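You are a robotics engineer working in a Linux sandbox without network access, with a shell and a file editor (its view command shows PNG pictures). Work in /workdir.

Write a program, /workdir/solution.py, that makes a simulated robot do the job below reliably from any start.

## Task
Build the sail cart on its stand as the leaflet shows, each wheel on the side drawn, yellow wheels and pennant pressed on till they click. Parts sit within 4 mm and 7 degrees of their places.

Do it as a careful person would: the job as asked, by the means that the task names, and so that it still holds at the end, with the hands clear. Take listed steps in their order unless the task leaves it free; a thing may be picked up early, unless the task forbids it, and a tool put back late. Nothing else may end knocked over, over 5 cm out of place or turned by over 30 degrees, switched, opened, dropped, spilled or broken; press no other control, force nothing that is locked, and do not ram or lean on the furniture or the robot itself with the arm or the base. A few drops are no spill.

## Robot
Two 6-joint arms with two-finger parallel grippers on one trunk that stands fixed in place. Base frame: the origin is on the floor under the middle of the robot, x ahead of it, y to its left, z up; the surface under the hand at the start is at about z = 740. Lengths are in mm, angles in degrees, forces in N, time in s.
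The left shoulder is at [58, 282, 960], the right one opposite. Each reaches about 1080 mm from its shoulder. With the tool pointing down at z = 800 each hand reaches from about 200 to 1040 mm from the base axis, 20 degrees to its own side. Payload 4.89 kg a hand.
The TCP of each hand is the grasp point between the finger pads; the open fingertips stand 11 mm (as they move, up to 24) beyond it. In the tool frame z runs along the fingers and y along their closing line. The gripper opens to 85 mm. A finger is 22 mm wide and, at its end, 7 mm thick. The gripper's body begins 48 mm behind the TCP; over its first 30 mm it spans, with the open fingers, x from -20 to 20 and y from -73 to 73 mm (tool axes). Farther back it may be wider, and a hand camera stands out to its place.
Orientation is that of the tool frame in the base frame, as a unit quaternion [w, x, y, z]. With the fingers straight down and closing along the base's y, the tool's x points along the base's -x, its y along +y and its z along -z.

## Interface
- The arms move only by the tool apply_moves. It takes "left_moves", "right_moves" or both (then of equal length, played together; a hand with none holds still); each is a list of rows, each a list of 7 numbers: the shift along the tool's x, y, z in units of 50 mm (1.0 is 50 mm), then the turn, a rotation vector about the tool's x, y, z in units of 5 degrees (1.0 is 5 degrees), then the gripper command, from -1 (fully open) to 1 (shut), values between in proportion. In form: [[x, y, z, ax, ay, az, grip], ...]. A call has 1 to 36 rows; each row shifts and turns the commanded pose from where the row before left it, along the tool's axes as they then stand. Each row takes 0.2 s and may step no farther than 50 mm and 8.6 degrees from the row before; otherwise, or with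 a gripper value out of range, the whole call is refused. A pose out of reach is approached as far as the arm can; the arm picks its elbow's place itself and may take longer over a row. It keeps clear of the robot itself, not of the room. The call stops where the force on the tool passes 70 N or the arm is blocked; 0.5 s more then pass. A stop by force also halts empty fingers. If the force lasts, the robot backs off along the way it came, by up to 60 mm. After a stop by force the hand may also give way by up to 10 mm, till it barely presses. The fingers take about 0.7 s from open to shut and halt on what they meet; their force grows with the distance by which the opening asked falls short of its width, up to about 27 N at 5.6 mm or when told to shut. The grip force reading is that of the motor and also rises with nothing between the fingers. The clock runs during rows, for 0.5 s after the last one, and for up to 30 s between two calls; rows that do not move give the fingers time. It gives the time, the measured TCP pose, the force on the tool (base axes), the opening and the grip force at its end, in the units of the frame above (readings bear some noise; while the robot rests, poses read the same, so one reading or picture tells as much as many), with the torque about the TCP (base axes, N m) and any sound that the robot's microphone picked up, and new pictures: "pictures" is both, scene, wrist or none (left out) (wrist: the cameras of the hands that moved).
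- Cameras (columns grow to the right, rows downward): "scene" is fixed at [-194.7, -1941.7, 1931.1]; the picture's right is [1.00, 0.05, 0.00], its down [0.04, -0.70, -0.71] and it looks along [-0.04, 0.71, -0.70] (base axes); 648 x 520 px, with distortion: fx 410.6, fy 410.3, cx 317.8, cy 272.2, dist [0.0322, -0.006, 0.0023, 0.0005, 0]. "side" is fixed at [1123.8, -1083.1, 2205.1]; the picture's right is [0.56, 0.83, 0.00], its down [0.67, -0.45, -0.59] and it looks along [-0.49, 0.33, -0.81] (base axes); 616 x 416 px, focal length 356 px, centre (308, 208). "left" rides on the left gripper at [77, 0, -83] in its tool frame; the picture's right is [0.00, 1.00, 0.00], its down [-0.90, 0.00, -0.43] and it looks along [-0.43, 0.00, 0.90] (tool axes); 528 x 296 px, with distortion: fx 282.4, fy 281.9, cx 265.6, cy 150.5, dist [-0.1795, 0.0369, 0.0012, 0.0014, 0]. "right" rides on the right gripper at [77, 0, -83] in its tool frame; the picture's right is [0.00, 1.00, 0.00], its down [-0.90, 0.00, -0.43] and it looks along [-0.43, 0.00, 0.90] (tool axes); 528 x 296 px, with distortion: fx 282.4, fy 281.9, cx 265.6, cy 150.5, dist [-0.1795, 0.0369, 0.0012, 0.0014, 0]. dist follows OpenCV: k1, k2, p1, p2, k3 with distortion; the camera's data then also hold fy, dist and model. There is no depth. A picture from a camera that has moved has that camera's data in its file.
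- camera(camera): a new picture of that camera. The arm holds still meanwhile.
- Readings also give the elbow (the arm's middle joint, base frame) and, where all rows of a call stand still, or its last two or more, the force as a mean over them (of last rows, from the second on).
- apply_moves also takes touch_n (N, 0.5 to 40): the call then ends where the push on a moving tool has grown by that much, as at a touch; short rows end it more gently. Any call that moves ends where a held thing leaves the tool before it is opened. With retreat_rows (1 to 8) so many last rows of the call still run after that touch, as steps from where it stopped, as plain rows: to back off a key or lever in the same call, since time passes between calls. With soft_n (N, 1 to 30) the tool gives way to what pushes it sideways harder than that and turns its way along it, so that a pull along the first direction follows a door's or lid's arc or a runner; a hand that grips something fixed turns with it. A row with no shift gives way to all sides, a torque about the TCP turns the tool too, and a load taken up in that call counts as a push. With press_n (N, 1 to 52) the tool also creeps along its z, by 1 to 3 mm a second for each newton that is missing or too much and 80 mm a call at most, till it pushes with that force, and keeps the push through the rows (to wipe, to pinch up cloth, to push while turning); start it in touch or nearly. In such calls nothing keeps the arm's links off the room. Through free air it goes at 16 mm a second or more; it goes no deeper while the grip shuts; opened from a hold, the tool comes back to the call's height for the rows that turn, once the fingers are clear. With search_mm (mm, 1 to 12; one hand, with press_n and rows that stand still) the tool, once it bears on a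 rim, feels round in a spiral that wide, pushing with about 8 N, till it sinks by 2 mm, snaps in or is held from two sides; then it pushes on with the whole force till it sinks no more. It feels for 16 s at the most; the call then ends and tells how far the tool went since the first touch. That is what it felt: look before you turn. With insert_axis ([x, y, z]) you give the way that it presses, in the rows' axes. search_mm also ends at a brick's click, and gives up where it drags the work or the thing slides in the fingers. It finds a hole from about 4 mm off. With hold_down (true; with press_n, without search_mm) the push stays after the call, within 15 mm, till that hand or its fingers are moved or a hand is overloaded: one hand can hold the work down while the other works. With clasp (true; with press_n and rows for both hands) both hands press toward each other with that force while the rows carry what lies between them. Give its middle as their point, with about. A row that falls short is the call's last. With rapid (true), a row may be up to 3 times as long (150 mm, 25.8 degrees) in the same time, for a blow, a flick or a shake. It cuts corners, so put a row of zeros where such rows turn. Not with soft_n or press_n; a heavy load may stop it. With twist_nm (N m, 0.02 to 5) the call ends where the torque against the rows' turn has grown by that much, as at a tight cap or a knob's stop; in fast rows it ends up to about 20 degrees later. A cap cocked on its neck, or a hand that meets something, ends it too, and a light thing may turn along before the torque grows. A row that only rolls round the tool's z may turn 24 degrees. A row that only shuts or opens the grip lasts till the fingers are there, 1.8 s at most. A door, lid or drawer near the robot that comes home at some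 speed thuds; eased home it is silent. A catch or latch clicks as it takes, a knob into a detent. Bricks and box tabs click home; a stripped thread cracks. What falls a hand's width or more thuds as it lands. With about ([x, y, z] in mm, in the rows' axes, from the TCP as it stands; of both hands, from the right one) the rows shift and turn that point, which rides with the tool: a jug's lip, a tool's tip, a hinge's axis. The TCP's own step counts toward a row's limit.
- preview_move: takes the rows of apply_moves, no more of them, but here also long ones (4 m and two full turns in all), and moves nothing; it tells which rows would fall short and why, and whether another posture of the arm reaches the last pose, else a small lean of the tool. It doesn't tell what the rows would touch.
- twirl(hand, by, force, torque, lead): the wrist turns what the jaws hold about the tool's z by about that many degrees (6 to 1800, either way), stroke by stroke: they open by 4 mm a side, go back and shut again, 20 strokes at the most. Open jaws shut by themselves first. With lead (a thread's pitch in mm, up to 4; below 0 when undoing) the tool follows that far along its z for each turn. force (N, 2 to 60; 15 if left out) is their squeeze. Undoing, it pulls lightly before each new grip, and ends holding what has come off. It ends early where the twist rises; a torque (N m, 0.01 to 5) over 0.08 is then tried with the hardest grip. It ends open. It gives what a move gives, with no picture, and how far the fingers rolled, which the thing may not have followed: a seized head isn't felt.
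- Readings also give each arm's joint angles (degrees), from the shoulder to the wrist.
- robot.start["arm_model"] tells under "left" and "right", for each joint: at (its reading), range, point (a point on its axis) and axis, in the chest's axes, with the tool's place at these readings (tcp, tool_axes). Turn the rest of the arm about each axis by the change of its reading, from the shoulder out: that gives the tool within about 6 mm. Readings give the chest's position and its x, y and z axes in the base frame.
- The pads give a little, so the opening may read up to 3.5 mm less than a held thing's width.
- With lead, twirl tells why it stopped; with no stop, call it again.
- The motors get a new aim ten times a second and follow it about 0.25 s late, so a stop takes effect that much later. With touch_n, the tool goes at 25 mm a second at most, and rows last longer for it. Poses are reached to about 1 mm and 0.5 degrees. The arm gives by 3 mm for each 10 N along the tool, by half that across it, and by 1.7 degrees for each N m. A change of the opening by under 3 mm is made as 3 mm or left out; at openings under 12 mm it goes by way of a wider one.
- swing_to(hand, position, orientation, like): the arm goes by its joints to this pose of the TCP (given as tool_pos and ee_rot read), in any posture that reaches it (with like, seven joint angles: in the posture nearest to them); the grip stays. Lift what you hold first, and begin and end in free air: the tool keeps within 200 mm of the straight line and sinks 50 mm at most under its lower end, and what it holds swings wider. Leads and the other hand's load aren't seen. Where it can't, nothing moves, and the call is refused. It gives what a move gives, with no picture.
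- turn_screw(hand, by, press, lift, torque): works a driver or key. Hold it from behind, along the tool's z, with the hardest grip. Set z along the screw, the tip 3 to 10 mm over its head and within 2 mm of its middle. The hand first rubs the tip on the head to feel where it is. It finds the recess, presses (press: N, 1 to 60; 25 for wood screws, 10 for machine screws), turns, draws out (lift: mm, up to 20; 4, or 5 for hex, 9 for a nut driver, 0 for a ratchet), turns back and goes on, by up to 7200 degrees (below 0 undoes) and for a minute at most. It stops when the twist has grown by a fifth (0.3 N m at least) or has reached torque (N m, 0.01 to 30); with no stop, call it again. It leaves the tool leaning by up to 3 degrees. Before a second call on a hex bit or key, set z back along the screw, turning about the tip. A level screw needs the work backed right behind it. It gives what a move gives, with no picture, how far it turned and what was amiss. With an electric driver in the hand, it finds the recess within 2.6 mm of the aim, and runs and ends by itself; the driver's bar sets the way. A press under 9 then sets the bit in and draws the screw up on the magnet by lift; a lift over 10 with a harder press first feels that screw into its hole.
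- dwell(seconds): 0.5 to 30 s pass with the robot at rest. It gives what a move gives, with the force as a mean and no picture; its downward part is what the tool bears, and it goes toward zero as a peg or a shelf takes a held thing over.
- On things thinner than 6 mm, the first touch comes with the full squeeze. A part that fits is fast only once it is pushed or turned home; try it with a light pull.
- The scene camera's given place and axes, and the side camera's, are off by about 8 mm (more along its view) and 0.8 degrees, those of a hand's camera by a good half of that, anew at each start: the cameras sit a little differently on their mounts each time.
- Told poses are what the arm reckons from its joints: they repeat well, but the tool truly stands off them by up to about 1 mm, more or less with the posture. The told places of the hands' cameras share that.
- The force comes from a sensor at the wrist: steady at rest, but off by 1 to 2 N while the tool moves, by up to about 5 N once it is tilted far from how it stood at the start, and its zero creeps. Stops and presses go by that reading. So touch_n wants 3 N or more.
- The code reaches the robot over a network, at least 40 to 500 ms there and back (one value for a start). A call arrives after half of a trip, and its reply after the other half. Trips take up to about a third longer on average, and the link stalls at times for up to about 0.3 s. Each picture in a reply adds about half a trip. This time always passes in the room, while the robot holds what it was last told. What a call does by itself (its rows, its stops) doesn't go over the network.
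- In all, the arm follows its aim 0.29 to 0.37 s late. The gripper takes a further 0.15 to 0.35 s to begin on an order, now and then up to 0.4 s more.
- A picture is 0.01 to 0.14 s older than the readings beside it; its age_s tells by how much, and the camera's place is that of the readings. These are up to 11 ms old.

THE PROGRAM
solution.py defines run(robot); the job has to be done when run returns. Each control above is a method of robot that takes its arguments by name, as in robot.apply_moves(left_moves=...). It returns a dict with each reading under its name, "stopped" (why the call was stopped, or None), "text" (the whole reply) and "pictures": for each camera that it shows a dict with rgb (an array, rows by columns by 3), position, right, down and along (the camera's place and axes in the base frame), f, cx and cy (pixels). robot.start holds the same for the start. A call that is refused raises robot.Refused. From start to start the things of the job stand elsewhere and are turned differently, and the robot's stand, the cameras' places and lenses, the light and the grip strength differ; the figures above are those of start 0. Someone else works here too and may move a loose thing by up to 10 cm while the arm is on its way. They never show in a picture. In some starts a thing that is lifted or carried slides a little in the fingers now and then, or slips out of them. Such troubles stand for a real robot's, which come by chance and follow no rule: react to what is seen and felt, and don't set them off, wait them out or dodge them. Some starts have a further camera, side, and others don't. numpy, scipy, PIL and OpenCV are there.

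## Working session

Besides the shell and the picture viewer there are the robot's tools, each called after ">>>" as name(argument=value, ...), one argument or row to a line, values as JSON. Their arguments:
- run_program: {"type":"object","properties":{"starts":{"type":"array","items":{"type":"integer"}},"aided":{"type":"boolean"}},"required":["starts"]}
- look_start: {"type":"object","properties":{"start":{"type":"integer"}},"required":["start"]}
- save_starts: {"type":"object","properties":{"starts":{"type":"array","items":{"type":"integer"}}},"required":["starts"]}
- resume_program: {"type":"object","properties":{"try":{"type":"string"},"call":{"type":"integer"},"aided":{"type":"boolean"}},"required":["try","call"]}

Start 0 reads:
t: 0.0
left_tool_pos: [564.5, 279.4, 1074.3]
left_ee_rot: [0.0, 0.0, 1.0, 0.0]
left_wrist_force: [0.0, 0.0, 0.0]
left_moment: [0.0, 0.0, 0.0]
left_opening: 85.3
left_grasp_force: 0.0
left_joint angles: [0.7, 2.7, 0.0, 97.3, 100.1, 90.0, 0.7]
left_elbow: [80.0, 412.9, 1385.1]
right_tool_pos: [645.3, -198.7, 1046.2]
right_ee_rot: [0.0, 0.0, 1.0, 0.0]
right_wrist_force: [0.0, 0.0, 0.0]
right_moment: [0.0, 0.0, 0.0]
right_opening: 85.3
right_grasp_force: 0.0
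right_joint angles: [8.3, 17.4, 0.0, 84.0, 101.4, 90.0, 8.3]
right_elbow: [184.1, -394.9, 1366.1]
chest position: [0.1, -0.1, 960.0]
chest axes: [[1.0, 0.0, 0.0], [0.0, 1.0, 0.0], [0.0, 0.0, 1.0]]
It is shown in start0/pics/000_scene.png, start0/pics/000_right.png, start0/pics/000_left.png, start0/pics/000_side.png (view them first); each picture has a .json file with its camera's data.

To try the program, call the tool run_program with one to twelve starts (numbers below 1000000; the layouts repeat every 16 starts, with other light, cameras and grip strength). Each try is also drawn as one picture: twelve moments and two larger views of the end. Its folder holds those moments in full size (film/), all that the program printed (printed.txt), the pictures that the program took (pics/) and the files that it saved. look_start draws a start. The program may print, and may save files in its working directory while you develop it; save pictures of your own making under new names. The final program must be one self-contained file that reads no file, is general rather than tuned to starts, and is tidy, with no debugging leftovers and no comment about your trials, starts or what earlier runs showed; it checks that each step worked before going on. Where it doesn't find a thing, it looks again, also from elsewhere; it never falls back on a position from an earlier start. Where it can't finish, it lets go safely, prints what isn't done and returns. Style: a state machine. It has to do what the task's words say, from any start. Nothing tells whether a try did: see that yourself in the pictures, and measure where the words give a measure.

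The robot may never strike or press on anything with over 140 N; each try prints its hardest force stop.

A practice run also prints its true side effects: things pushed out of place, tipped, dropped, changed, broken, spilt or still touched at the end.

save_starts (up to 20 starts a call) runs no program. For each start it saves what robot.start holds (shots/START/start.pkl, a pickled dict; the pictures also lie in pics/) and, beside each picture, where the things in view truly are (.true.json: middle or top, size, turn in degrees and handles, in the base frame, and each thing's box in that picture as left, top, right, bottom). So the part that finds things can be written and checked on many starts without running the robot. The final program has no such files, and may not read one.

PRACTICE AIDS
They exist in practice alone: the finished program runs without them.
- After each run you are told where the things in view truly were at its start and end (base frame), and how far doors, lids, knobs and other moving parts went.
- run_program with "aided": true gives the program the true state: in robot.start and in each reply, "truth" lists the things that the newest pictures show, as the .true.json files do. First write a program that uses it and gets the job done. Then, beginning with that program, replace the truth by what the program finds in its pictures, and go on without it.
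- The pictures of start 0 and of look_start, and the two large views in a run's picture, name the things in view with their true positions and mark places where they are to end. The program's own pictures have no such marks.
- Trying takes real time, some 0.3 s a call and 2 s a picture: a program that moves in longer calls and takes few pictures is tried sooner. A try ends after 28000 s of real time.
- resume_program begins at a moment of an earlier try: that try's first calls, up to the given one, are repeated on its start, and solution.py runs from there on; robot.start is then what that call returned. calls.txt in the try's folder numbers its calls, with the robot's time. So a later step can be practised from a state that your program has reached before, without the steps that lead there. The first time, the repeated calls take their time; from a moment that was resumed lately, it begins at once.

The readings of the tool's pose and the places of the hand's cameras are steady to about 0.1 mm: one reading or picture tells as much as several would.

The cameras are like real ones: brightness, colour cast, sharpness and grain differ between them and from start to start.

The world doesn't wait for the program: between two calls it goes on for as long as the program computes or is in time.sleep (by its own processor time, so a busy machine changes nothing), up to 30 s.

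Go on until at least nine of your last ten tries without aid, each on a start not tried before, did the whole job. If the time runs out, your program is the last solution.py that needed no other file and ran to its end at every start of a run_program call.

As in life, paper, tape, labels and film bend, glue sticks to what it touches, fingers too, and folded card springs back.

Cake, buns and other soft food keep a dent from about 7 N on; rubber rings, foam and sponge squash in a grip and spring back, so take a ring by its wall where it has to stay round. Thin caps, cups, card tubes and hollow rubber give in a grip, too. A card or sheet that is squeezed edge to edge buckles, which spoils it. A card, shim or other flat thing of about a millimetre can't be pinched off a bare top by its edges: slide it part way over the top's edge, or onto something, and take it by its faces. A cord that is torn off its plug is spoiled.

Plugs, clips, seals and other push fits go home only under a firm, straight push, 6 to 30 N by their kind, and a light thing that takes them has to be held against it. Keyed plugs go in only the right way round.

```bash
cd /workdir; ls -laR . | head -60; cat start0/pics/*.json; nproc; free -g; python3 -c "import cv2, scipy, numpy, sys; print(cv2.__version__, scipy.__version__, numpy.__version__, sys.version)"
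```

```text
.:
total 16
drwxr-xr-x  4 agent agent 4096 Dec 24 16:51 .
drwxr-xr-x 22 root  root  4096 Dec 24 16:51 ..
drwxr-xr-x  2 agent agent 4096 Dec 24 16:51 pics
drwxr-xr-x  3 agent agent 4096 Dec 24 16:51 start0

./pics:
total 8
drwxr-xr-x 2 agent agent 4096 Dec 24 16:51 .
drwxr-xr-x 4 agent agent 4096 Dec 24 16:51 ..

./start0:
total 12
drwxr-xr-x 3 agent agent 4096 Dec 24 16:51 .
drwxr-xr-x 4 agent agent 4096 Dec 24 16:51 ..
drwxr-xr-x 2 agent agent 4096 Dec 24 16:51 pics

./start0/pics:
total 1300
drwxr-xr-x 2 agent agent   4096 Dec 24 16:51 .
drwxr-xr-x 3 agent agent   4096 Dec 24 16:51 ..
-rw-r--r-- 1 agent agent    273 Jan  1  1970 000_left.json
-rw-r--r-- 1 agent agent 204362 Jan  1  1970 000_left.png
-rw-r--r-- 1 agent agent    274 Jan  1  1970 000_right.json
-rw-r--r-- 1 agent agent 214064 Jan  1  1970 000_right.png
-rw-r--r-- 1 agent agent    273 Jan  1  1970 000_scene.json
-rw-r--r-- 1 agent agent 480265 Jan  1  1970 000_scene.png
-rw-r--r-- 1 agent agent    197 Jan  1  1970 000_side.json
-rw-r--r-- 1 agent agent 399523 Jan  1  1970 000_side.png
{"position": [487.8, 279.9, 1158.0], "right": [-0.0002, 1.0, -0.0013], "down": [0.9029, 0.0008, 0.4298], "along": [0.4298, -0.0011, -0.9029], "f": 282.4, "cx": 265.6, "cy": 150.5, "fy": 281.9, "dist": [-0.1795, 0.0369, 0.0012, 0.0014, 0], "model": "radial", "age_s": 0.022}{"position": [567.9, -198.8, 1128.5], "right": [-0.0004, 1.0, -0.0005], "down": [0.9031, 0.0005, 0.4293], "along": [0.4293, -0.0003, -0.9031], "f": 282.4, "cx": 265.6, "cy": 150.5, "fy": 281.9, "dist": [-0.1795, 0.0369, 0.0012, 0.0014, 0], "model": "radial", "age_s": 0.039}{"position": [-194.7, -1941.7, 1931.1], "right": [0.9985, 0.0548, 0.0], "down": [0.0386, -0.7021, -0.711], "along": [-0.039, 0.7099, -0.7032], "f": 410.6, "cx": 317.8, "cy": 272.2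, "fy": 410.3, "dist": [0.0322, -0.006, 0.0023, 0.0005, 0], "model": "radial", "age_s": 0.044}{"position": [1123.8, -1083.1, 2205.1], "right": [0.5622, 0.827, 0.0], "down": [0.6663, -0.4529, -0.5924], "along": [-0.4899, 0.3331, -0.8056], "f": 355.5, "cx": 308.0, "cy": 208.0, "age_s": 0.092}2
               total        used        free      shared  buff/cache   available
Mem:               3           0           3           0           0           3
Swap:              0           0           0
4.12.0 1.16.1 2.3.5 3.13.15 (main, Aug  5 2026, 12:25:43) [GCC 15.3.0]
```

View /workdir/start0/pics/000_scene.png

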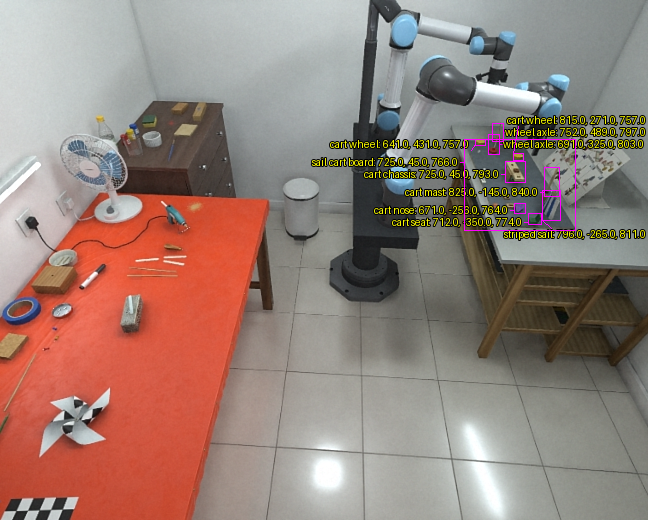

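View /workdir/start0/pics/000_right.png

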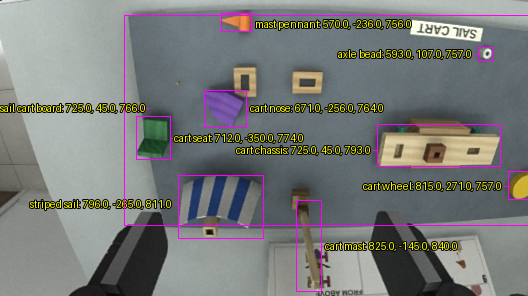

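View /workdir/start0/pics/000_left.png

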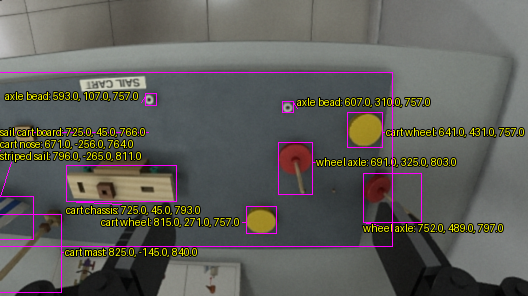

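View /workdir/start0/pics/000_side.png

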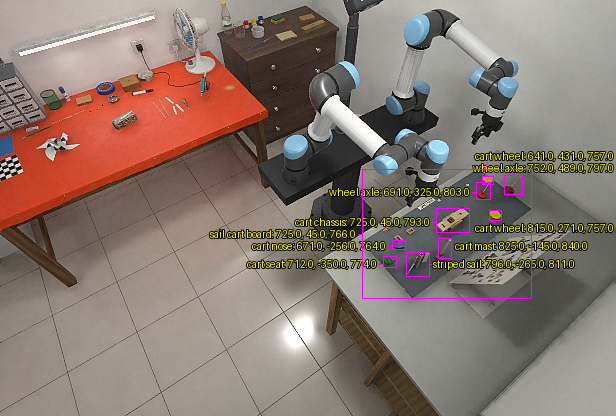

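>>> save_starts(
  starts=[0,1,2,3,4,5,6,7,8,9,10,11,12,13,14,15],
)

```text
shots/0: start.pkl, pics/000_scene.true.json, pics/000_right.true.json, pics/000_left.true.json, pics/000_side.true.json
shots/1: start.pkl, pics/000_scene.true.json, pics/000_right.true.json, pics/000_left.true.json, pics/000_side.true.json
shots/2: start.pkl, pics/000_scene.true.json, pics/000_right.true.json, pics/000_left.true.json, pics/000_side.true.json
shots/3: start.pkl, pics/000_scene.true.json, pics/000_right.true.json, pics/000_left.true.json, pics/000_side.true.json
shots/4: start.pkl, pics/000_scene.true.json, pics/000_right.true.json, pics/000_left.true.json, pics/000_side.true.json
shots/5: start.pkl, pics/000_scene.true.json, pics/000_right.true.json, pics/000_left.true.json, pics/000_side.true.json
shots/6: start.pkl, pics/000_scene.true.json, pics/000_right.true.json, pics/000_left.true.json, pics/000_side.true.json
shots/7: start.pkl, pics/000_scene.true.json, pics/000_right.true.json, pics/000_left.true.json, pics/000_side.true.json
shots/8: start.pkl, pics/000_scene.true.json, pics/000_right.true.json, pics/000_left.true.json, pics/000_side.true.json
shots/9: start.pkl, pics/000_scene.true.json, pics/000_right.true.json, pics/000_left.true.json, pics/000_side.true.json
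shots/10: start.pkl, pics/000_scene.true.json, pics/000_right.true.json, pics/000_left.true.json, pics/000_side.true.json
shots/11: start.pkl, pics/000_scene.true.json, pics/000_right.true.json, pics/000_left.true.json, pics/000_side.true.json
shots/12: start.pkl, pics/000_scene.true.json, pics/000_right.true.json, pics/000_left.true.json, pics/000_side.true.json
shots/13: start.pkl, pics/000_scene.true.json, pics/000_right.true.json, pics/000_left.true.json, pics/000_side.true.json
shots/14: start.pkl, pics/000_scene.true.json, pics/000_right.true.json, pics/000_left.true.json, pics/000_side.true.json
shots/15: start.pkl, pics/000_scene.true.json, pics/000_right.true.json, pics/000_left.true.json, pics/000_side.true.json
```

```bash
cd /workdir; ls -R shots/0; cat shots/0/pics/000_scene.true.json; echo; python3 -c "
import pickle
d=pickle.load(open('shots/0/start.pkl','rb'))
for k,v in d.items():
    if k=='pictures':
        for c,p in v.items(): print(c,{a:(b if a!='rgb' else b.shape) for a,b in p.items()})
    else: print(k,repr(v))
"
```

```text
shots/0:
pics
start.pkl

shots/0/pics:
000_left.json
000_left.png
000_left.true.json
000_right.json
000_right.png
000_right.true.json
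000_scene.json
000_scene.png
000_scene.true.json
000_side.json
000_side.png
000_side.true.json
{"time_s": 0.0, "things": [{"name": "wheel axle", "centre": [691.0, 325.0, 803.0], "size": [52.0, 52.0, 104.0], "yaw": 178.0, "tilt": 0, "foot_top_z": [751.0, 855.0], "box": [488, 134, 499, 154]}, {"name": "axle bead", "centre": [607.0, 310.0, 757.0], "size": [14.0, 14.0, 12.0], "yaw": 48.0, "tilt": 0, "foot_top_z": [751.0, 763.0]}, {"name": "wheel axle", "centre": [752.0, 489.0, 797.0], "size": [52.0, 52.0, 104.0], "yaw": -69.0, "tilt": 21, "foot_top_z": [737.0, 858.0], "box": [492, 123, 503, 141]}, {"name": "axle bead", "centre": [593.0, 107.0, 757.0], "size": [14.0, 14.0, 12.0], "yaw": -43.0, "tilt": 0, "foot_top_z": [751.0, 763.0]}, {"name": "cart mast", "centre": [825.0, -145.0, 840.0], "size": [16.0, 16.0, 178.0], "yaw": -90.0, "tilt": 0, "foot_top_z": [751.0, 929.0], "box": [544, 167, 559, 196]}, {"name": "striped sail", "centre": [796.0, -265.0, 811.0], "size": [19.0, 124.0, 120.0], "yaw": 180.0, "tilt": 0, "foot_top_z": [751.0, 871.0], "box": [542, 190, 560, 220]}, {"name": "cart seat", "centre": [712.0, -350.0, 774.0], "size": [42.0, 34.0, 47.0], "yaw": 173.0, "tilt": 0, "foot_top_z": [751.0, 798.0], "box": [528, 213, 541, 224]}, {"name": "cart nose", "centre": [671.0, -256.0, 764.0], "size": [50.0, 38.0, 27.0], "yaw": -117.0, "tilt": 6, "foot_top_z": [748.0, 780.0], "box": [514, 203, 525, 213]}, {"name": "cart wheel", "centre": [815.0, 271.0, 757.0], "size": [52.0, 52.0, 13.0], "yaw": 93.0, "tilt": 0, "foot_top_z": [751.0, 764.0], "box": [513, 153, 523, 160]}, {"name": "cart wheel", "centre": [641.0, 431.0, 757.0], "size": [52.0, 52.0, 13.0], "yaw": -169.0, "tilt": 0, "foot_top_z": [751.0, 764.0], "box": [475, 139, 485, 145]}, {"name": "mast pennant", "centre": [570.0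, -236.0, 756.0], "size": [39.0, 14.0, 20.0], "yaw": -94.0, "tilt": 91, "foot_top_z": [745.0, 766.0]}, {"name": "cart chassis", "centre": [725.0, 45.0, 793.0], "size": [180.0, 56.0, 37.0], "yaw": -90.0, "tilt": 0, "foot_top_z": [774.0, 811.0], "box": [505, 161, 525, 182]}, {"name": "sail cart board", "centre": [725.0, 45.0, 766.0], "size": [840.0, 340.0, 52.0], "yaw": -90.0, "tilt": 0, "foot_top_z": [740.0, 792.0], "box": [464, 139, 575, 230]}]}
stopped None
text 't: 0.0\nleft_tool_pos: [564.5, 279.4, 1074.3]\nleft_ee_rot: [0.0, 0.0, 1.0, 0.0]\nleft_wrist_force: [0.0, 0.0, 0.0]\nleft_moment: [0.0, 0.0, 0.0]\nleft_opening: 85.3\nleft_grasp_force: 0.0\nleft_joint angles: [0.7, 2.7, 0.0, 97.3, 100.1, 90.0, 0.7]\nleft_elbow: [80.0, 412.9, 1385.1]\nright_tool_pos: [645.3, -198.7, 1046.2]\nright_ee_rot: [0.0, 0.0, 1.0, 0.0]\nright_wrist_force: [0.0, 0.0, 0.0]\nright_moment: [0.0, 0.0, 0.0]\nright_opening: 85.3\nright_grasp_force: 0.0\nright_joint angles: [8.3, 17.4, 0.0, 84.0, 101.4, 90.0, 8.3]\nright_elbow: [184.1, -394.9, 1366.1]\nchest position: [0.1, -0.1, 960.0]\nchest axes: [[1.0, 0.0, 0.0], [0.0, 1.0, 0.0], [0.0, 0.0, 1.0]]'
t 0.0
left_tool_pos [564.5, 279.4, 1074.3]
left_ee_rot [0.0, 0.0, 1.0, 0.0]
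left_wrist_force [0.0, 0.0, 0.0]
left_moment [0.0, 0.0, 0.0]
left_opening 85.3
left_grasp_force 0.0
left_joint angles [0.7, 2.7, 0.0, 97.3, 100.1, 90.0, 0.7]
left_elbow [80.0, 412.9, 1385.1]
right_tool_pos [645.3, -198.7, 1046.2]
right_ee_rot [0.0, 0.0, 1.0, 0.0]
right_wrist_force [0.0, 0.0, 0.0]
right_moment [0.0, 0.0, 0.0]
right_opening 85.3
right_grasp_force 0.0
right_joint angles [8.3, 17.4, 0.0, 84.0, 101.4, 90.0, 8.3]
right_elbow [184.1, -394.9, 1366.1]
chest position [0.1, -0.1, 960.0]
chest axes [[1.0, 0.0, 0.0], [0.0, 1.0, 0.0], [0.0, 0.0, 1.0]]
scene {'position': array([ -194.7, -1941.7,  1931.1]), 'right': array([0.9985, 0.0548, 0.    ]), 'down': array([ 0.0386, -0.7021, -0.711 ]), 'along': array([-0.039 ,  0.7099, -0.7032]), 'f': 410.6, 'cx': 317.8, 'cy': 272.2, 'fy': 410.3, 'dist': array([ 0.0322, -0.006 ,  0.0023,  0.0005,  0.    ]), 'model': 'radial', 'age_s': 0.044, 'rgb': (520, 648, 3)}
right {'position': array([ 567.9, -198.8, 1128.5]), 'right': array([-4.e-04,  1.e+00, -5.e-04]), 'down': array([9.031e-01, 5.000e-04, 4.293e-01]), 'along': array([ 4.293e-01, -3.000e-04, -9.031e-01]), 'f': 282.4, 'cx': 265.6, 'cy': 150.5, 'fy': 281.9, 'dist': array([-0.1795,  0.0369,  0.0012,  0.0014,  0.    ]), 'model': 'radial', 'age_s': 0.039, 'rgb': (296, 528, 3)}
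left {'position': array([ 487.8,  279.9, 1158. ]), 'right': array([-2.0e-04,  1.0e+00, -1.3e-03]), 'down': array([9.029e-01, 8.000e-04, 4.298e-01]), 'along': array([ 0.4298, -0.0011, -0.9029]), 'f': 282.4, 'cx': 265.6, 'cy': 150.5, 'fy': 281.9, 'dist': array([-0.1795,  0.0369,  0.0012,  0.0014,  0.    ]), 'model': 'radial', 'age_s': 0.022, 'rgb': (296, 528, 3)}
side {'position': array([ 1123.8, -1083.1,  2205.1]), 'right': array([0.5622, 0.827 , 0.    ]), 'down': array([ 0.6663, -0.4529, -0.5924]), 'along': array([-0.4899,  0.3331, -0.8056]), 'f': 355.5, 'cx': 308.0, 'cy': 208.0, 'age_s': 0.092, 'rgb': (416, 616, 3)}
arm_model {'left': {'at': [0.73, 2.7, 0.0, 97.32, 100.05, 89.97, 0.72], 'range': [[-170.0, 170.0], [-95.0, 112.0], [0.0, 0.0], [2.0, 164.0], [-66.0, 273.0], [-170.0, 170.0], [-175.0, 175.0]], 'point': [[60.0, 420.0, 0.0], [58.3, 282.0, 0.0], [58.3, 282.0, 0.0], [80.0, 412.7, 424.5], [465.9, 407.8, 356.3], [464.3, 280.9, 356.3], [564.4, 279.5, 256.3]], 'axis': [[0.0, 0.0, -1.0], [0.0127, 0.9999, 0.0], [0.0, 0.0, 0.0], [0.0127, 0.9999, 0.0], [-0.0127, -0.9999, 0.0], [0.9999, -0.0127, 0.0004], [-0.0004, 0.0006, 1.0]], 'slides': [False, False, False, False, False, False, False], 'tcp': [564.4, 279.4, 114.3], 'tool_axes': [[-1.0, 0.0001, -0.0004], [0.0001, 1.0, -0.0006], [0.0004, -0.0006, -1.0]]}, 'right': {'at': [8.33, 17.36, 0.0, 84.01, 101.38, 90.0, 8.34], 'range': [[-170.0, 170.0], [-95.0, 112.0], [0.0, 0.0], [2.0, 164.0], [-66.0, 273.0], [-170.0, 170.0], [-175.0, 175.0]], 'point': [[60.0, -420.0, 0.0], [40.0, -283.5, 0.0], [40.0, -283.5, 0.0], [184.5, -394.7, 405.6], [564.7, -339.0, 328.3], [546.3, -213.3, 328.3], [645.3, -198.8, 228.3]], 'axis': [[0.0, 0.0, 1.0], [-0.1449, 0.9894, 0.0], [0.0, 0.0, 0.0], [-0.1449, 0.9894, 0.0], [0.1449, -0.9894, 0.0], [-0.9894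, -0.1449, -0.0001], [0.0001, 0.0, -1.0]], 'slides': [False, False, False, False, False, False, False], 'tcp': [645.3, -198.8, 86.3], 'tool_axes': [[-1.0, 0.0, -0.0001], [0.0, 1.0, 0.0], [0.0001, 0.0, -1.0]]}}
```

```bash
cd /workdir; cat > tr.py <<'E'
import json,glob,sys
for s in range(16):
    th={}
    for f in glob.glob(f'shots/{s}/pics/*.true.json'):
        for t in json.load(open(f))['things']:
            th[(t['name'],tuple(t['centre']))]=t
    print('START',s)
    for k in sorted(th):
        t=th[k]
        print('   ',t['name'],t['centre'],t['size'],t['yaw'],t['tilt'],t['foot_top_z'],{a:b for a,b in t.items() if a not in('name','centre','size','yaw','tilt','foot_top_z','box')})
E
python3 tr.py
```

```text
START 0
    axle bead [593.0, 107.0, 757.0] [14.0, 14.0, 12.0] -43.0 0 [751.0, 763.0] {}
    axle bead [607.0, 310.0, 757.0] [14.0, 14.0, 12.0] 48.0 0 [751.0, 763.0] {}
    cart chassis [725.0, 45.0, 793.0] [180.0, 56.0, 37.0] -90.0 0 [774.0, 811.0] {}
    cart mast [825.0, -145.0, 840.0] [16.0, 16.0, 178.0] -90.0 0 [751.0, 929.0] {}
    cart nose [671.0, -256.0, 764.0] [50.0, 38.0, 27.0] -117.0 6 [748.0, 780.0] {}
    cart seat [712.0, -350.0, 774.0] [42.0, 34.0, 47.0] 173.0 0 [751.0, 798.0] {}
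    cart wheel [641.0, 431.0, 757.0] [52.0, 52.0, 13.0] -169.0 0 [751.0, 764.0] {}
    cart wheel [815.0, 271.0, 757.0] [52.0, 52.0, 13.0] 93.0 0 [751.0, 764.0] {}
    mast pennant [570.0, -236.0, 756.0] [39.0, 14.0, 20.0] -94.0 91 [745.0, 766.0] {}
    sail cart board [725.0, 45.0, 766.0] [840.0, 340.0, 52.0] -90.0 0 [740.0, 792.0] {}
    striped sail [796.0, -265.0, 811.0] [19.0, 124.0, 120.0] 180.0 0 [751.0, 871.0] {}
    wheel axle [691.0, 325.0, 803.0] [52.0, 52.0, 104.0] 178.0 0 [751.0, 855.0] {}
    wheel axle [752.0, 489.0, 797.0] [52.0, 52.0, 104.0] -69.0 21 [737.0, 858.0] {}
START 1
    cart chassis [625.0, 95.0, 793.0] [180.0, 56.0, 37.0] -90.0 0 [774.0, 811.0] {}
    cart mast [725.0, -95.0, 840.0] [16.0, 16.0, 178.0] -90.0 0 [751.0, 929.0] {}
    cart nose [552.0, -228.0, 764.0] [50.0, 38.0, 27.0] 12.0 0 [751.0, 778.0] {}
    cart seat [506.0, -68.0, 774.0] [42.0, 34.0, 47.0] 16.0 0 [751.0, 798.0] {}
    cart wheel [490.0, 255.0, 757.0] [52.0, 52.0, 13.0] 63.0 0 [751.0, 764.0] {}
    cart wheel [782.0, 465.0, 757.0] [52.0, 52.0, 13.0] -88.0 0 [751.0, 764.0] {}
    mast pennant [491.0, -166.0, 756.0] [39.0, 14.0, 20.0] 51.0 91 [745.0, 766.0] {}
    sail cart board [625.0, 95.0, 766.0] [840.0, 340.0, 52.0] -90.0 0 [740.0, 792.0] {}
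    striped sail [696.0, -215.0, 811.0] [19.0, 124.0, 120.0] 180.0 0 [751.0, 871.0] {}
    wheel axle [568.0, 512.0, 803.0] [52.0, 52.0, 104.0] 111.0 0 [751.0, 855.0] {}
    wheel axle [739.0, 128.0, 803.0] [52.0, 52.0, 104.0] 50.0 0 [751.0, 855.0] {}
START 2
    axle bead [900.0, 284.0, 757.0] [14.0, 14.0, 12.0] -22.0 0 [751.0, 763.0] {}
    axle bead [952.0, 405.0, 746.0] [14.0, 14.0, 12.0] 89.0 90 [737.0, 756.0] {}
    cart chassis [775.0, 45.0, 793.0] [180.0, 56.0, 37.0] -90.0 0 [774.0, 811.0] {}
    cart mast [875.0, -145.0, 840.0] [16.0, 16.0, 178.0] -90.0 0 [751.0, 929.0] {}
    cart nose [626.0, -251.0, 764.0] [50.0, 38.0, 27.0] -33.0 0 [751.0, 778.0] {}
    cart seat [614.0, -373.0, 774.0] [42.0, 34.0, 47.0] 56.0 0 [751.0, 798.0] {}
    cart wheel [599.0, 118.0, 756.0] [52.0, 52.0, 13.0] 152.0 23 [736.0, 775.0] {}
    cart wheel [654.0, 396.0, 757.0] [52.0, 52.0, 13.0] 168.0 0 [751.0, 764.0] {}
    mast pennant [795.0, -184.0, 756.0] [39.0, 14.0, 20.0] 23.0 91 [745.0, 766.0] {}
    striped sail [846.0, -265.0, 811.0] [19.0, 124.0, 120.0] 180.0 0 [751.0, 871.0] {}
    wheel axle [582.0, 229.0, 797.0] [52.0, 52.0, 104.0] -124.0 23 [735.0, 859.0] {}
    wheel axle [780.0, 286.0, 803.0] [52.0, 52.0, 104.0] 49.0 0 [751.0, 855.0] {}
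START 3
    axle bead [655.0, 261.0, 757.0] [14.0, 14.0, 12.0] 84.0 0 [751.0, 763.0] {}
    axle bead [861.0, 326.0, 746.0] [14.0, 14.0, 12.0] 0.0 0 [740.0, 752.0] {}
    cart chassis [675.0, 95.0, 793.0] [180.0, 56.0, 37.0] -90.0 0 [774.0, 811.0] {}
    cart mast [775.0, -95.0, 840.0] [16.0, 16.0, 178.0] -90.0 0 [751.0, 929.0] {}
    cart nose [666.0, -148.0, 764.0] [50.0, 38.0, 27.0] -173.0 0 [751.0, 778.0] {}
    cart seat [767.0, -36.0, 774.0] [42.0, 34.0, 47.0] -31.0 0 [751.0, 798.0] {}
    cart wheel [767.0, 89.0, 757.0] [52.0, 52.0, 13.0] -35.0 0 [751.0, 764.0] {}
    cart wheel [779.0, 242.0, 757.0] [52.0, 52.0, 13.0] 147.0 0 [751.0, 764.0] {}
    mast pennant [659.0, -270.0, 756.0] [39.0, 14.0, 20.0] 45.0 91 [745.0, 766.0] {}
    sail cart board [675.0, 95.0, 766.0] [840.0, 340.0, 52.0] -90.0 0 [740.0, 792.0] {}
    striped sail [746.0, -215.0, 811.0] [19.0, 124.0, 120.0] 180.0 0 [751.0, 871.0] {}
    wheel axle [481.0, 374.0, 797.0] [52.0, 52.0, 104.0] -32.0 20 [736.0, 858.0] {}
    wheel axle [522.0, -11.0, 803.0] [52.0, 52.0, 104.0] -18.0 0 [751.0, 855.0] {}
START 4
    axle bead [485.0, 292.0, 757.0] [14.0, 14.0, 12.0] 104.0 0 [751.0, 763.0] {}
    axle bead [770.0, 418.0, 757.0] [14.0, 14.0, 12.0] 18.0 0 [751.0, 763.0] {}
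    cart chassis [625.0, 95.0, 793.0] [180.0, 56.0, 37.0] -90.0 0 [774.0, 811.0] {}
    cart mast [725.0, -95.0, 840.0] [16.0, 16.0, 178.0] -90.0 0 [751.0, 929.0] {}
    cart nose [632.0, -216.0, 764.0] [50.0, 38.0, 27.0] 92.0 0 [751.0, 778.0] {}
    cart seat [737.0, -35.0, 774.0] [42.0, 34.0, 47.0] -139.0 0 [751.0, 798.0] {}
    cart wheel [661.0, 222.0, 757.0] [52.0, 52.0, 13.0] -86.0 0 [751.0, 764.0] {}
    cart wheel [754.0, 98.0, 757.0] [52.0, 52.0, 13.0] 120.0 0 [751.0, 764.0] {}
    mast pennant [759.0, -242.0, 756.0] [39.0, 14.0, 20.0] 98.0 91 [745.0, 766.0] {}
    sail cart board [625.0, 95.0, 766.0] [840.0, 340.0, 52.0] -90.0 0 [740.0, 792.0] {}
    striped sail [696.0, -215.0, 811.0] [19.0, 124.0, 120.0] 180.0 0 [751.0, 871.0] {}
    wheel axle [489.0, 78.0, 803.0] [52.0, 52.0, 104.0] 99.0 0 [751.0, 855.0] {}
    wheel axle [765.0, 349.0, 803.0] [52.0, 52.0, 104.0] 53.0 0 [751.0, 855.0] {}
START 5
    axle bead [690.0, 218.0, 757.0] [14.0, 14.0, 12.0] 64.0 0 [751.0, 763.0] {}
    axle bead [888.0, 275.0, 757.0] [14.0, 14.0, 12.0] 99.0 0 [751.0, 763.0] {}
    cart chassis [725.0, 45.0, 793.0] [180.0, 56.0, 37.0] -90.0 0 [774.0, 811.0] {}
    cart mast [825.0, -145.0, 840.0] [16.0, 16.0, 178.0] -90.0 0 [751.0, 929.0] {}
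    cart nose [844.0, -265.0, 764.0] [50.0, 38.0, 27.0] 88.0 0 [751.0, 778.0] {}
    cart seat [559.0, 21.0, 774.0] [42.0, 34.0, 47.0] -34.0 0 [751.0, 798.0] {}
    cart wheel [831.0, 29.0, 757.0] [52.0, 52.0, 13.0] -173.0 0 [751.0, 764.0] {}
    cart wheel [863.0, 407.0, 757.0] [52.0, 52.0, 13.0] 73.0 0 [751.0, 764.0] {}
    mast pennant [606.0, -310.0, 756.0] [39.0, 14.0, 20.0] -34.0 91 [745.0, 766.0] {}
    sail cart board [725.0, 45.0, 766.0] [840.0, 340.0, 52.0] -90.0 0 [740.0, 792.0] {}
    striped sail [796.0, -265.0, 811.0] [19.0, 124.0, 120.0] 180.0 0 [751.0, 871.0] {}
    wheel axle [532.0, 322.0, 797.0] [52.0, 52.0, 104.0] -117.0 23 [736.0, 859.0] {}
    wheel axle [772.0, 237.0, 803.0] [52.0, 52.0, 104.0] 123.0 0 [751.0, 855.0] {}
START 6
    axle bead [691.0, 425.0, 757.0] [14.0, 14.0, 12.0] 148.0 0 [751.0, 763.0] {}
    axle bead [804.0, 429.0, 757.0] [14.0, 14.0, 12.0] 141.0 0 [751.0, 763.0] {}
    cart chassis [725.0, 95.0, 793.0] [180.0, 56.0, 37.0] -90.0 0 [774.0, 811.0] {}
    cart mast [825.0, -95.0, 840.0] [16.0, 16.0, 178.0] -90.0 0 [751.0, 929.0] {}
    cart nose [597.0, -229.0, 764.0] [50.0, 38.0, 27.0] -53.0 0 [751.0, 778.0] {}
    cart seat [747.0, -104.0, 774.0] [42.0, 34.0, 47.0] 151.0 0 [751.0, 798.0] {}
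    cart wheel [563.0, 159.0, 757.0] [52.0, 52.0, 13.0] -166.0 0 [751.0, 764.0] {}
    cart wheel [882.0, 410.0, 757.0] [52.0, 52.0, 13.0] -45.0 0 [751.0, 764.0] {}
    mast pennant [852.0, -162.0, 756.0] [39.0, 14.0, 20.0] -9.0 91 [745.0, 766.0] {}
    sail cart board [725.0, 95.0, 766.0] [840.0, 340.0, 52.0] -90.0 0 [740.0, 792.0] {}
    striped sail [796.0, -215.0, 811.0] [19.0, 124.0, 120.0] 180.0 0 [751.0, 871.0] {}
    wheel axle [596.0, 480.0, 803.0] [52.0, 52.0, 104.0] -91.0 0 [751.0, 855.0] {}
    wheel axle [723.0, 256.0, 803.0] [52.0, 52.0, 104.0] -156.0 0 [751.0, 855.0] {}
START 7
    axle bead [595.0, 250.0, 757.0] [14.0, 14.0, 12.0] -79.0 0 [751.0, 763.0] {}
    axle bead [734.0, 444.0, 746.0] [14.0, 14.0, 12.0] -149.0 90 [737.0, 756.0] {}
    cart chassis [675.0, -5.0, 793.0] [180.0, 56.0, 37.0] -90.0 0 [774.0, 811.0] {}
    cart mast [775.0, -195.0, 840.0] [16.0, 16.0, 178.0] -90.0 0 [751.0, 929.0] {}
    cart nose [563.0, -263.0, 765.0] [50.0, 38.0, 27.0] -29.0 2 [750.0, 780.0] {}
    cart seat [512.0, -351.0, 774.0] [42.0, 34.0, 47.0] -17.0 0 [751.0, 798.0] {}
    cart wheel [531.0, 334.0, 757.0] [52.0, 52.0, 13.0] 14.0 0 [751.0, 764.0] {}
    cart wheel [607.0, 372.0, 757.0] [52.0, 52.0, 13.0] -105.0 0 [751.0, 764.0] {}
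    mast pennant [672.0, -277.0, 756.0] [39.0, 14.0, 20.0] 41.0 91 [745.0, 766.0] {}
    sail cart board [675.0, -5.0, 766.0] [840.0, 340.0, 52.0] -90.0 0 [740.0, 792.0] {}
    striped sail [746.0, -315.0, 811.0] [19.0, 124.0, 120.0] 180.0 0 [751.0, 871.0] {}
    wheel axle [548.0, 8.0, 803.0] [52.0, 52.0, 104.0] 38.0 0 [751.0, 855.0] {}
    wheel axle [763.0, 116.0, 803.0] [52.0, 52.0, 104.0] 35.0 0 [751.0, 855.0] {}
START 8
    axle bead [612.0, 270.0, 757.0] [14.0, 14.0, 12.0] 128.0 0 [751.0, 763.0] {}
    axle bead [694.0, 108.0, 757.0] [14.0, 14.0, 12.0] -64.0 0 [751.0, 763.0] {}
    cart chassis [675.0, -5.0, 793.0] [180.0, 56.0, 37.0] -90.0 0 [774.0, 811.0] {}
    cart mast [775.0, -195.0, 840.0] [16.0, 16.0, 178.0] -90.0 0 [751.0, 929.0] {}
    cart nose [812.0, -289.0, 764.0] [50.0, 38.0, 27.0] 64.0 0 [751.0, 778.0] {}
    cart seat [793.0, -63.0, 774.0] [42.0, 34.0, 47.0] -91.0 0 [751.0, 798.0] {}
    cart wheel [751.0, 11.0, 757.0] [52.0, 52.0, 13.0] 25.0 0 [751.0, 764.0] {}
    cart wheel [754.0, 411.0, 757.0] [52.0, 52.0, 13.0] -35.0 0 [751.0, 764.0] {}
    mast pennant [786.0, -375.0, 756.0] [39.0, 14.0, 20.0] -28.0 91 [745.0, 766.0] {}
    sail cart board [675.0, -5.0, 766.0] [840.0, 340.0, 52.0] -90.0 0 [740.0, 792.0] {}
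    striped sail [746.0, -315.0, 811.0] [19.0, 124.0, 120.0] 180.0 0 [751.0, 871.0] {}
    wheel axle [531.0, 265.0, 803.0] [52.0, 52.0, 104.0] -46.0 0 [751.0, 855.0] {}
    wheel axle [642.0, 328.0, 803.0] [52.0, 52.0, 104.0] -19.0 0 [751.0, 855.0] {}
START 9
    axle bead [836.0, 231.0, 757.0] [14.0, 14.0, 12.0] -179.0 0 [751.0, 763.0] {}
    axle bead [869.0, 167.0, 757.0] [14.0, 14.0, 12.0] -94.0 0 [751.0, 763.0] {}
    cart chassis [725.0, 95.0, 793.0] [180.0, 56.0, 37.0] -90.0 0 [774.0, 811.0] {}
    cart mast [825.0, -95.0, 840.0] [16.0, 16.0, 178.0] -90.0 0 [751.0, 929.0] {}
    cart nose [671.0, -201.0, 765.0] [50.0, 38.0, 27.0] -152.0 3 [751.0, 779.0] {}
    cart seat [829.0, 105.0, 774.0] [42.0, 34.0, 47.0] 93.0 0 [751.0, 798.0] {}
    cart wheel [653.0, 480.0, 757.0] [52.0, 52.0, 13.0] 45.0 0 [751.0, 764.0] {}
    cart wheel [755.0, 291.0, 757.0] [52.0, 52.0, 13.0] 157.0 0 [751.0, 764.0] {}
    mast pennant [867.0, -244.0, 756.0] [39.0, 14.0, 20.0] 91.0 91 [745.0, 766.0] {}
    sail cart board [725.0, 95.0, 766.0] [840.0, 340.0, 52.0] -90.0 0 [740.0, 792.0] {}
    striped sail [796.0, -215.0, 811.0] [19.0, 124.0, 120.0] 180.0 0 [751.0, 871.0] {}
    wheel axle [531.0, 134.0, 797.0] [52.0, 52.0, 104.0] -87.0 21 [739.0, 856.0] {}
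    wheel axle [614.0, -9.0, 803.0] [52.0, 52.0, 104.0] 37.0 0 [751.0, 855.0] {}
START 10
    axle bead [766.0, 399.0, 757.0] [14.0, 14.0, 12.0] -59.0 0 [751.0, 763.0] {}
    axle bead [839.0, 383.0, 757.0] [14.0, 14.0, 12.0] -168.0 0 [751.0, 763.0] {}
    cart chassis [775.0, 145.0, 793.0] [180.0, 56.0, 37.0] -90.0 0 [774.0, 811.0] {}
    cart mast [875.0, -45.0, 840.0] [16.0, 16.0, 178.0] -90.0 0 [751.0, 929.0] {}
    cart nose [650.0, -157.0, 764.0] [50.0, 38.0, 27.0] -99.0 0 [751.0, 778.0] {}
    cart seat [655.0, -19.0, 774.0] [42.0, 34.0, 47.0] -100.0 0 [751.0, 798.0] {}
    cart wheel [822.0, 312.0, 757.0] [52.0, 52.0, 13.0] 157.0 0 [751.0, 764.0] {}
    cart wheel [845.0, 170.0, 757.0] [52.0, 52.0, 13.0] -109.0 0 [751.0, 764.0] {}
    mast pennant [660.0, -211.0, 756.0] [39.0, 14.0, 20.0] 18.0 91 [745.0, 766.0] {}
    striped sail [846.0, -165.0, 811.0] [19.0, 124.0, 120.0] 180.0 0 [751.0, 871.0] {}
    wheel axle [764.0, 517.0, 803.0] [52.0, 52.0, 104.0] 76.0 0 [751.0, 855.0] {}
    wheel axle [879.0, 477.0, 803.0] [52.0, 52.0, 104.0] 70.0 0 [751.0, 855.0] {}
START 11
    axle bead [591.0, 207.0, 757.0] [14.0, 14.0, 12.0] 171.0 0 [751.0, 763.0] {}
    axle bead [699.0, 249.0, 757.0] [14.0, 14.0, 12.0] 3.0 0 [751.0, 763.0] {}
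    cart chassis [725.0, -5.0, 793.0] [180.0, 56.0, 37.0] -90.0 0 [774.0, 811.0] {}
    cart mast [825.0, -195.0, 840.0] [16.0, 16.0, 178.0] -90.0 0 [751.0, 929.0] {}
    cart nose [567.0, -375.0, 764.0] [50.0, 38.0, 27.0] -143.0 0 [751.0, 778.0] {}
    cart seat [592.0, -37.0, 774.0] [42.0, 34.0, 47.0] 29.0 0 [751.0, 798.0] {}
    cart wheel [842.0, -122.0, 757.0] [52.0, 52.0, 13.0] 166.0 0 [751.0, 764.0] {}
    cart wheel [884.0, 328.0, 757.0] [52.0, 52.0, 13.0] 132.0 0 [751.0, 764.0] {}
    mast pennant [700.0, -340.0, 756.0] [39.0, 14.0, 20.0] -136.0 91 [745.0, 766.0] {}
    sail cart board [725.0, -5.0, 766.0] [840.0, 340.0, 52.0] -90.0 0 [740.0, 792.0] {}
    striped sail [796.0, -315.0, 811.0] [19.0, 124.0, 120.0] 180.0 0 [751.0, 871.0] {}
    wheel axle [592.0, 61.0, 803.0] [52.0, 52.0, 104.0] 115.0 0 [751.0, 855.0] {}
    wheel axle [685.0, 330.0, 803.0] [52.0, 52.0, 104.0] 16.0 0 [751.0, 855.0] {}
START 12
    axle bead [731.0, 444.0, 757.0] [14.0, 14.0, 12.0] -26.0 0 [751.0, 763.0] {}
    axle bead [742.0, 405.0, 757.0] [14.0, 14.0, 12.0] 36.0 0 [751.0, 763.0] {}
    cart chassis [675.0, 45.0, 793.0] [180.0, 56.0, 37.0] -90.0 0 [774.0, 811.0] {}
    cart mast [775.0, -145.0, 840.0] [16.0, 16.0, 178.0] -90.0 0 [751.0, 929.0] {}
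    cart nose [542.0, -319.0, 764.0] [50.0, 38.0, 27.0] 177.0 0 [751.0, 778.0] {}
    cart seat [571.0, -109.0, 775.0] [42.0, 34.0, 47.0] -73.0 2 [750.0, 799.0] {}
    cart wheel [540.0, 321.0, 757.0] [52.0, 52.0, 13.0] -150.0 0 [751.0, 764.0] {}
    cart wheel [816.0, 196.0, 757.0] [52.0, 52.0, 13.0] 178.0 0 [751.0, 764.0] {}
    mast pennant [813.0, -222.0, 756.0] [39.0, 14.0, 20.0] -119.0 91 [745.0, 766.0] {}
    sail cart board [675.0, 45.0, 766.0] [840.0, 340.0, 52.0] -90.0 0 [740.0, 792.0] {}
    striped sail [746.0, -265.0, 811.0] [19.0, 124.0, 120.0] -180.0 0 [751.0, 871.0] {}
    wheel axle [545.0, 167.0, 803.0] [52.0, 52.0, 104.0] -60.0 0 [751.0, 855.0] {}
    wheel axle [697.0, 192.0, 803.0] [52.0, 52.0, 104.0] -174.0 0 [751.0, 855.0] {}
START 13
    axle bead [668.0, 405.0, 757.0] [14.0, 14.0, 12.0] 61.0 0 [751.0, 763.0] {}
    axle bead [738.0, 145.0, 757.0] [14.0, 14.0, 12.0] -116.0 0 [751.0, 763.0] {}
    cart chassis [725.0, 45.0, 793.0] [180.0, 56.0, 37.0] -90.0 0 [774.0, 811.0] {}
    cart mast [825.0, -145.0, 840.0] [16.0, 16.0, 178.0] -90.0 0 [751.0, 929.0] {}
    cart nose [637.0, -287.0, 764.0] [50.0, 38.0, 27.0] 55.0 0 [751.0, 778.0] {}
    cart seat [729.0, -137.0, 774.0] [42.0, 34.0, 47.0] 130.0 0 [751.0, 798.0] {}
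    cart wheel [592.0, 101.0, 757.0] [52.0, 52.0, 13.0] 98.0 0 [751.0, 764.0] {}
    cart wheel [689.0, 321.0, 757.0] [52.0, 52.0, 13.0] 8.0 0 [751.0, 764.0] {}
    mast pennant [560.0, -171.0, 755.0] [39.0, 14.0, 20.0] -112.0 91 [744.0, 767.0] {}
    sail cart board [725.0, 45.0, 766.0] [840.0, 340.0, 52.0] -90.0 0 [740.0, 792.0] {}
    striped sail [796.0, -265.0, 811.0] [19.0, 124.0, 120.0] 180.0 0 [751.0, 871.0] {}
    wheel axle [762.0, 242.0, 803.0] [52.0, 52.0, 104.0] -8.0 0 [751.0, 855.0] {}
    wheel axle [824.0, 128.0, 803.0] [52.0, 52.0, 104.0] -28.0 0 [751.0, 855.0] {}
    windmill kit board [795.0, -245.0, 640.0] [140.0, 300.0, 11.0] -90.0 0 [635.0, 646.0] {}
START 14
    axle bead [545.0, 344.0, 746.0] [14.0, 14.0, 12.0] -128.0 0 [740.0, 752.0] {}
    axle bead [758.0, 536.0, 746.0] [14.0, 14.0, 12.0] 1.0 90 [737.0, 756.0] {}
    cart chassis [725.0, 95.0, 793.0] [180.0, 56.0, 37.0] -90.0 0 [774.0, 811.0] {}
    cart mast [825.0, -95.0, 840.0] [16.0, 16.0, 178.0] -90.0 0 [751.0, 929.0] {}
    cart nose [578.0, -171.0, 764.0] [50.0, 38.0, 27.0] -101.0 0 [751.0, 778.0] {}
    cart seat [694.0, -96.0, 774.0] [42.0, 34.0, 47.0] -111.0 0 [751.0, 798.0] {}
    cart wheel [698.0, 502.0, 757.0] [52.0, 52.0, 13.0] 44.0 0 [751.0, 764.0] {}
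    cart wheel [844.0, 209.0, 757.0] [52.0, 52.0, 13.0] -144.0 0 [751.0, 764.0] {}
    sail cart board [725.0, 95.0, 766.0] [840.0, 340.0, 52.0] -90.0 0 [740.0, 792.0] {}
    striped sail [796.0, -215.0, 811.0] [19.0, 124.0, 120.0] 180.0 0 [751.0, 871.0] {}
    wheel axle [560.0, 49.0, 803.0] [52.0, 52.0, 104.0] -15.0 0 [751.0, 855.0] {}
    wheel axle [593.0, 265.0, 803.0] [52.0, 52.0, 104.0] -162.0 0 [751.0, 855.0] {}
START 15
    axle bead [422.0, 379.0, 757.0] [14.0, 14.0, 12.0] -30.0 0 [751.0, 763.0] {}
    axle bead [560.0, 200.0, 757.0] [14.0, 14.0, 12.0] 150.0 0 [751.0, 763.0] {}
    cart chassis [575.0, 45.0, 793.0] [180.0, 56.0, 37.0] -90.0 0 [774.0, 811.0] {}
    cart mast [675.0, -145.0, 840.0] [16.0, 16.0, 178.0] -90.0 0 [751.0, 929.0] {}
    cart nose [585.0, -297.0, 764.0] [50.0, 38.0, 27.0] -70.0 0 [751.0, 778.0] {}
    cart seat [379.0, -301.0, 765.0] [42.0, 34.0, 47.0] 152.0 45 [734.0, 797.0] {}
    cart wheel [512.0, 435.0, 757.0] [52.0, 52.0, 13.0] -39.0 0 [751.0, 764.0] {}
    cart wheel [646.0, 420.0, 757.0] [52.0, 52.0, 13.0] 151.0 0 [751.0, 764.0] {}
    mast pennant [735.0, -198.0, 755.0] [39.0, 14.0, 20.0] -11.0 92 [743.0, 767.0] {}
    sail cart board [575.0, 45.0, 766.0] [840.0, 340.0, 52.0] -90.0 0 [740.0, 792.0] {}
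    sail cart leaflet [886.0, 76.0, 873.0] [420.0, 193.0, 265.0] -93.0 0 [740.0, 1005.0] {}
    striped sail [646.0, -265.0, 811.0] [19.0, 124.0, 120.0] 180.0 0 [751.0, 871.0] {}
    wheel axle [652.0, -26.0, 803.0] [52.0, 52.0, 104.0] -22.0 0 [751.0, 855.0] {}
    wheel axle [707.0, 152.0, 803.0] [52.0, 52.0, 104.0] 110.0 0 [751.0, 855.0] {}
```

```bash
cd /workdir; cat > mont.py <<'E'
import sys
from PIL import Image
def mont(files,out,cols=2,scale=1):
    ims=[Image.open(f).convert('RGB') for f in files]
    w=max(i.width for i in ims);h=max(i.height for i in ims)
    rows=(len(ims)+cols-1)//cols
    M=Image.new('RGB',(w*cols,h*rows))
    for k,i in enumerate(ims): M.paste(i,((k%cols)*w,(k//cols)*h))
    if scale!=1: M=M.resize((int(M.width*scale),int(M.height*scale)),Image.LANCZOS)
    M.save(out)
if __name__=='__main__':
    mont(sys.argv[4:],sys.argv[1],int(sys.argv[2]),float(sys.argv[3]))
E
mkdir -p v; python3 mont.py v/a.png 2 1.5 shots/{0,1,2,3}/pics/000_{right,left}.png;  python3 mont.py v/b.png 2 1.5 shots/{4,5,6,7}/pics/000_{right,left}.png
```

```text
(no output)
```

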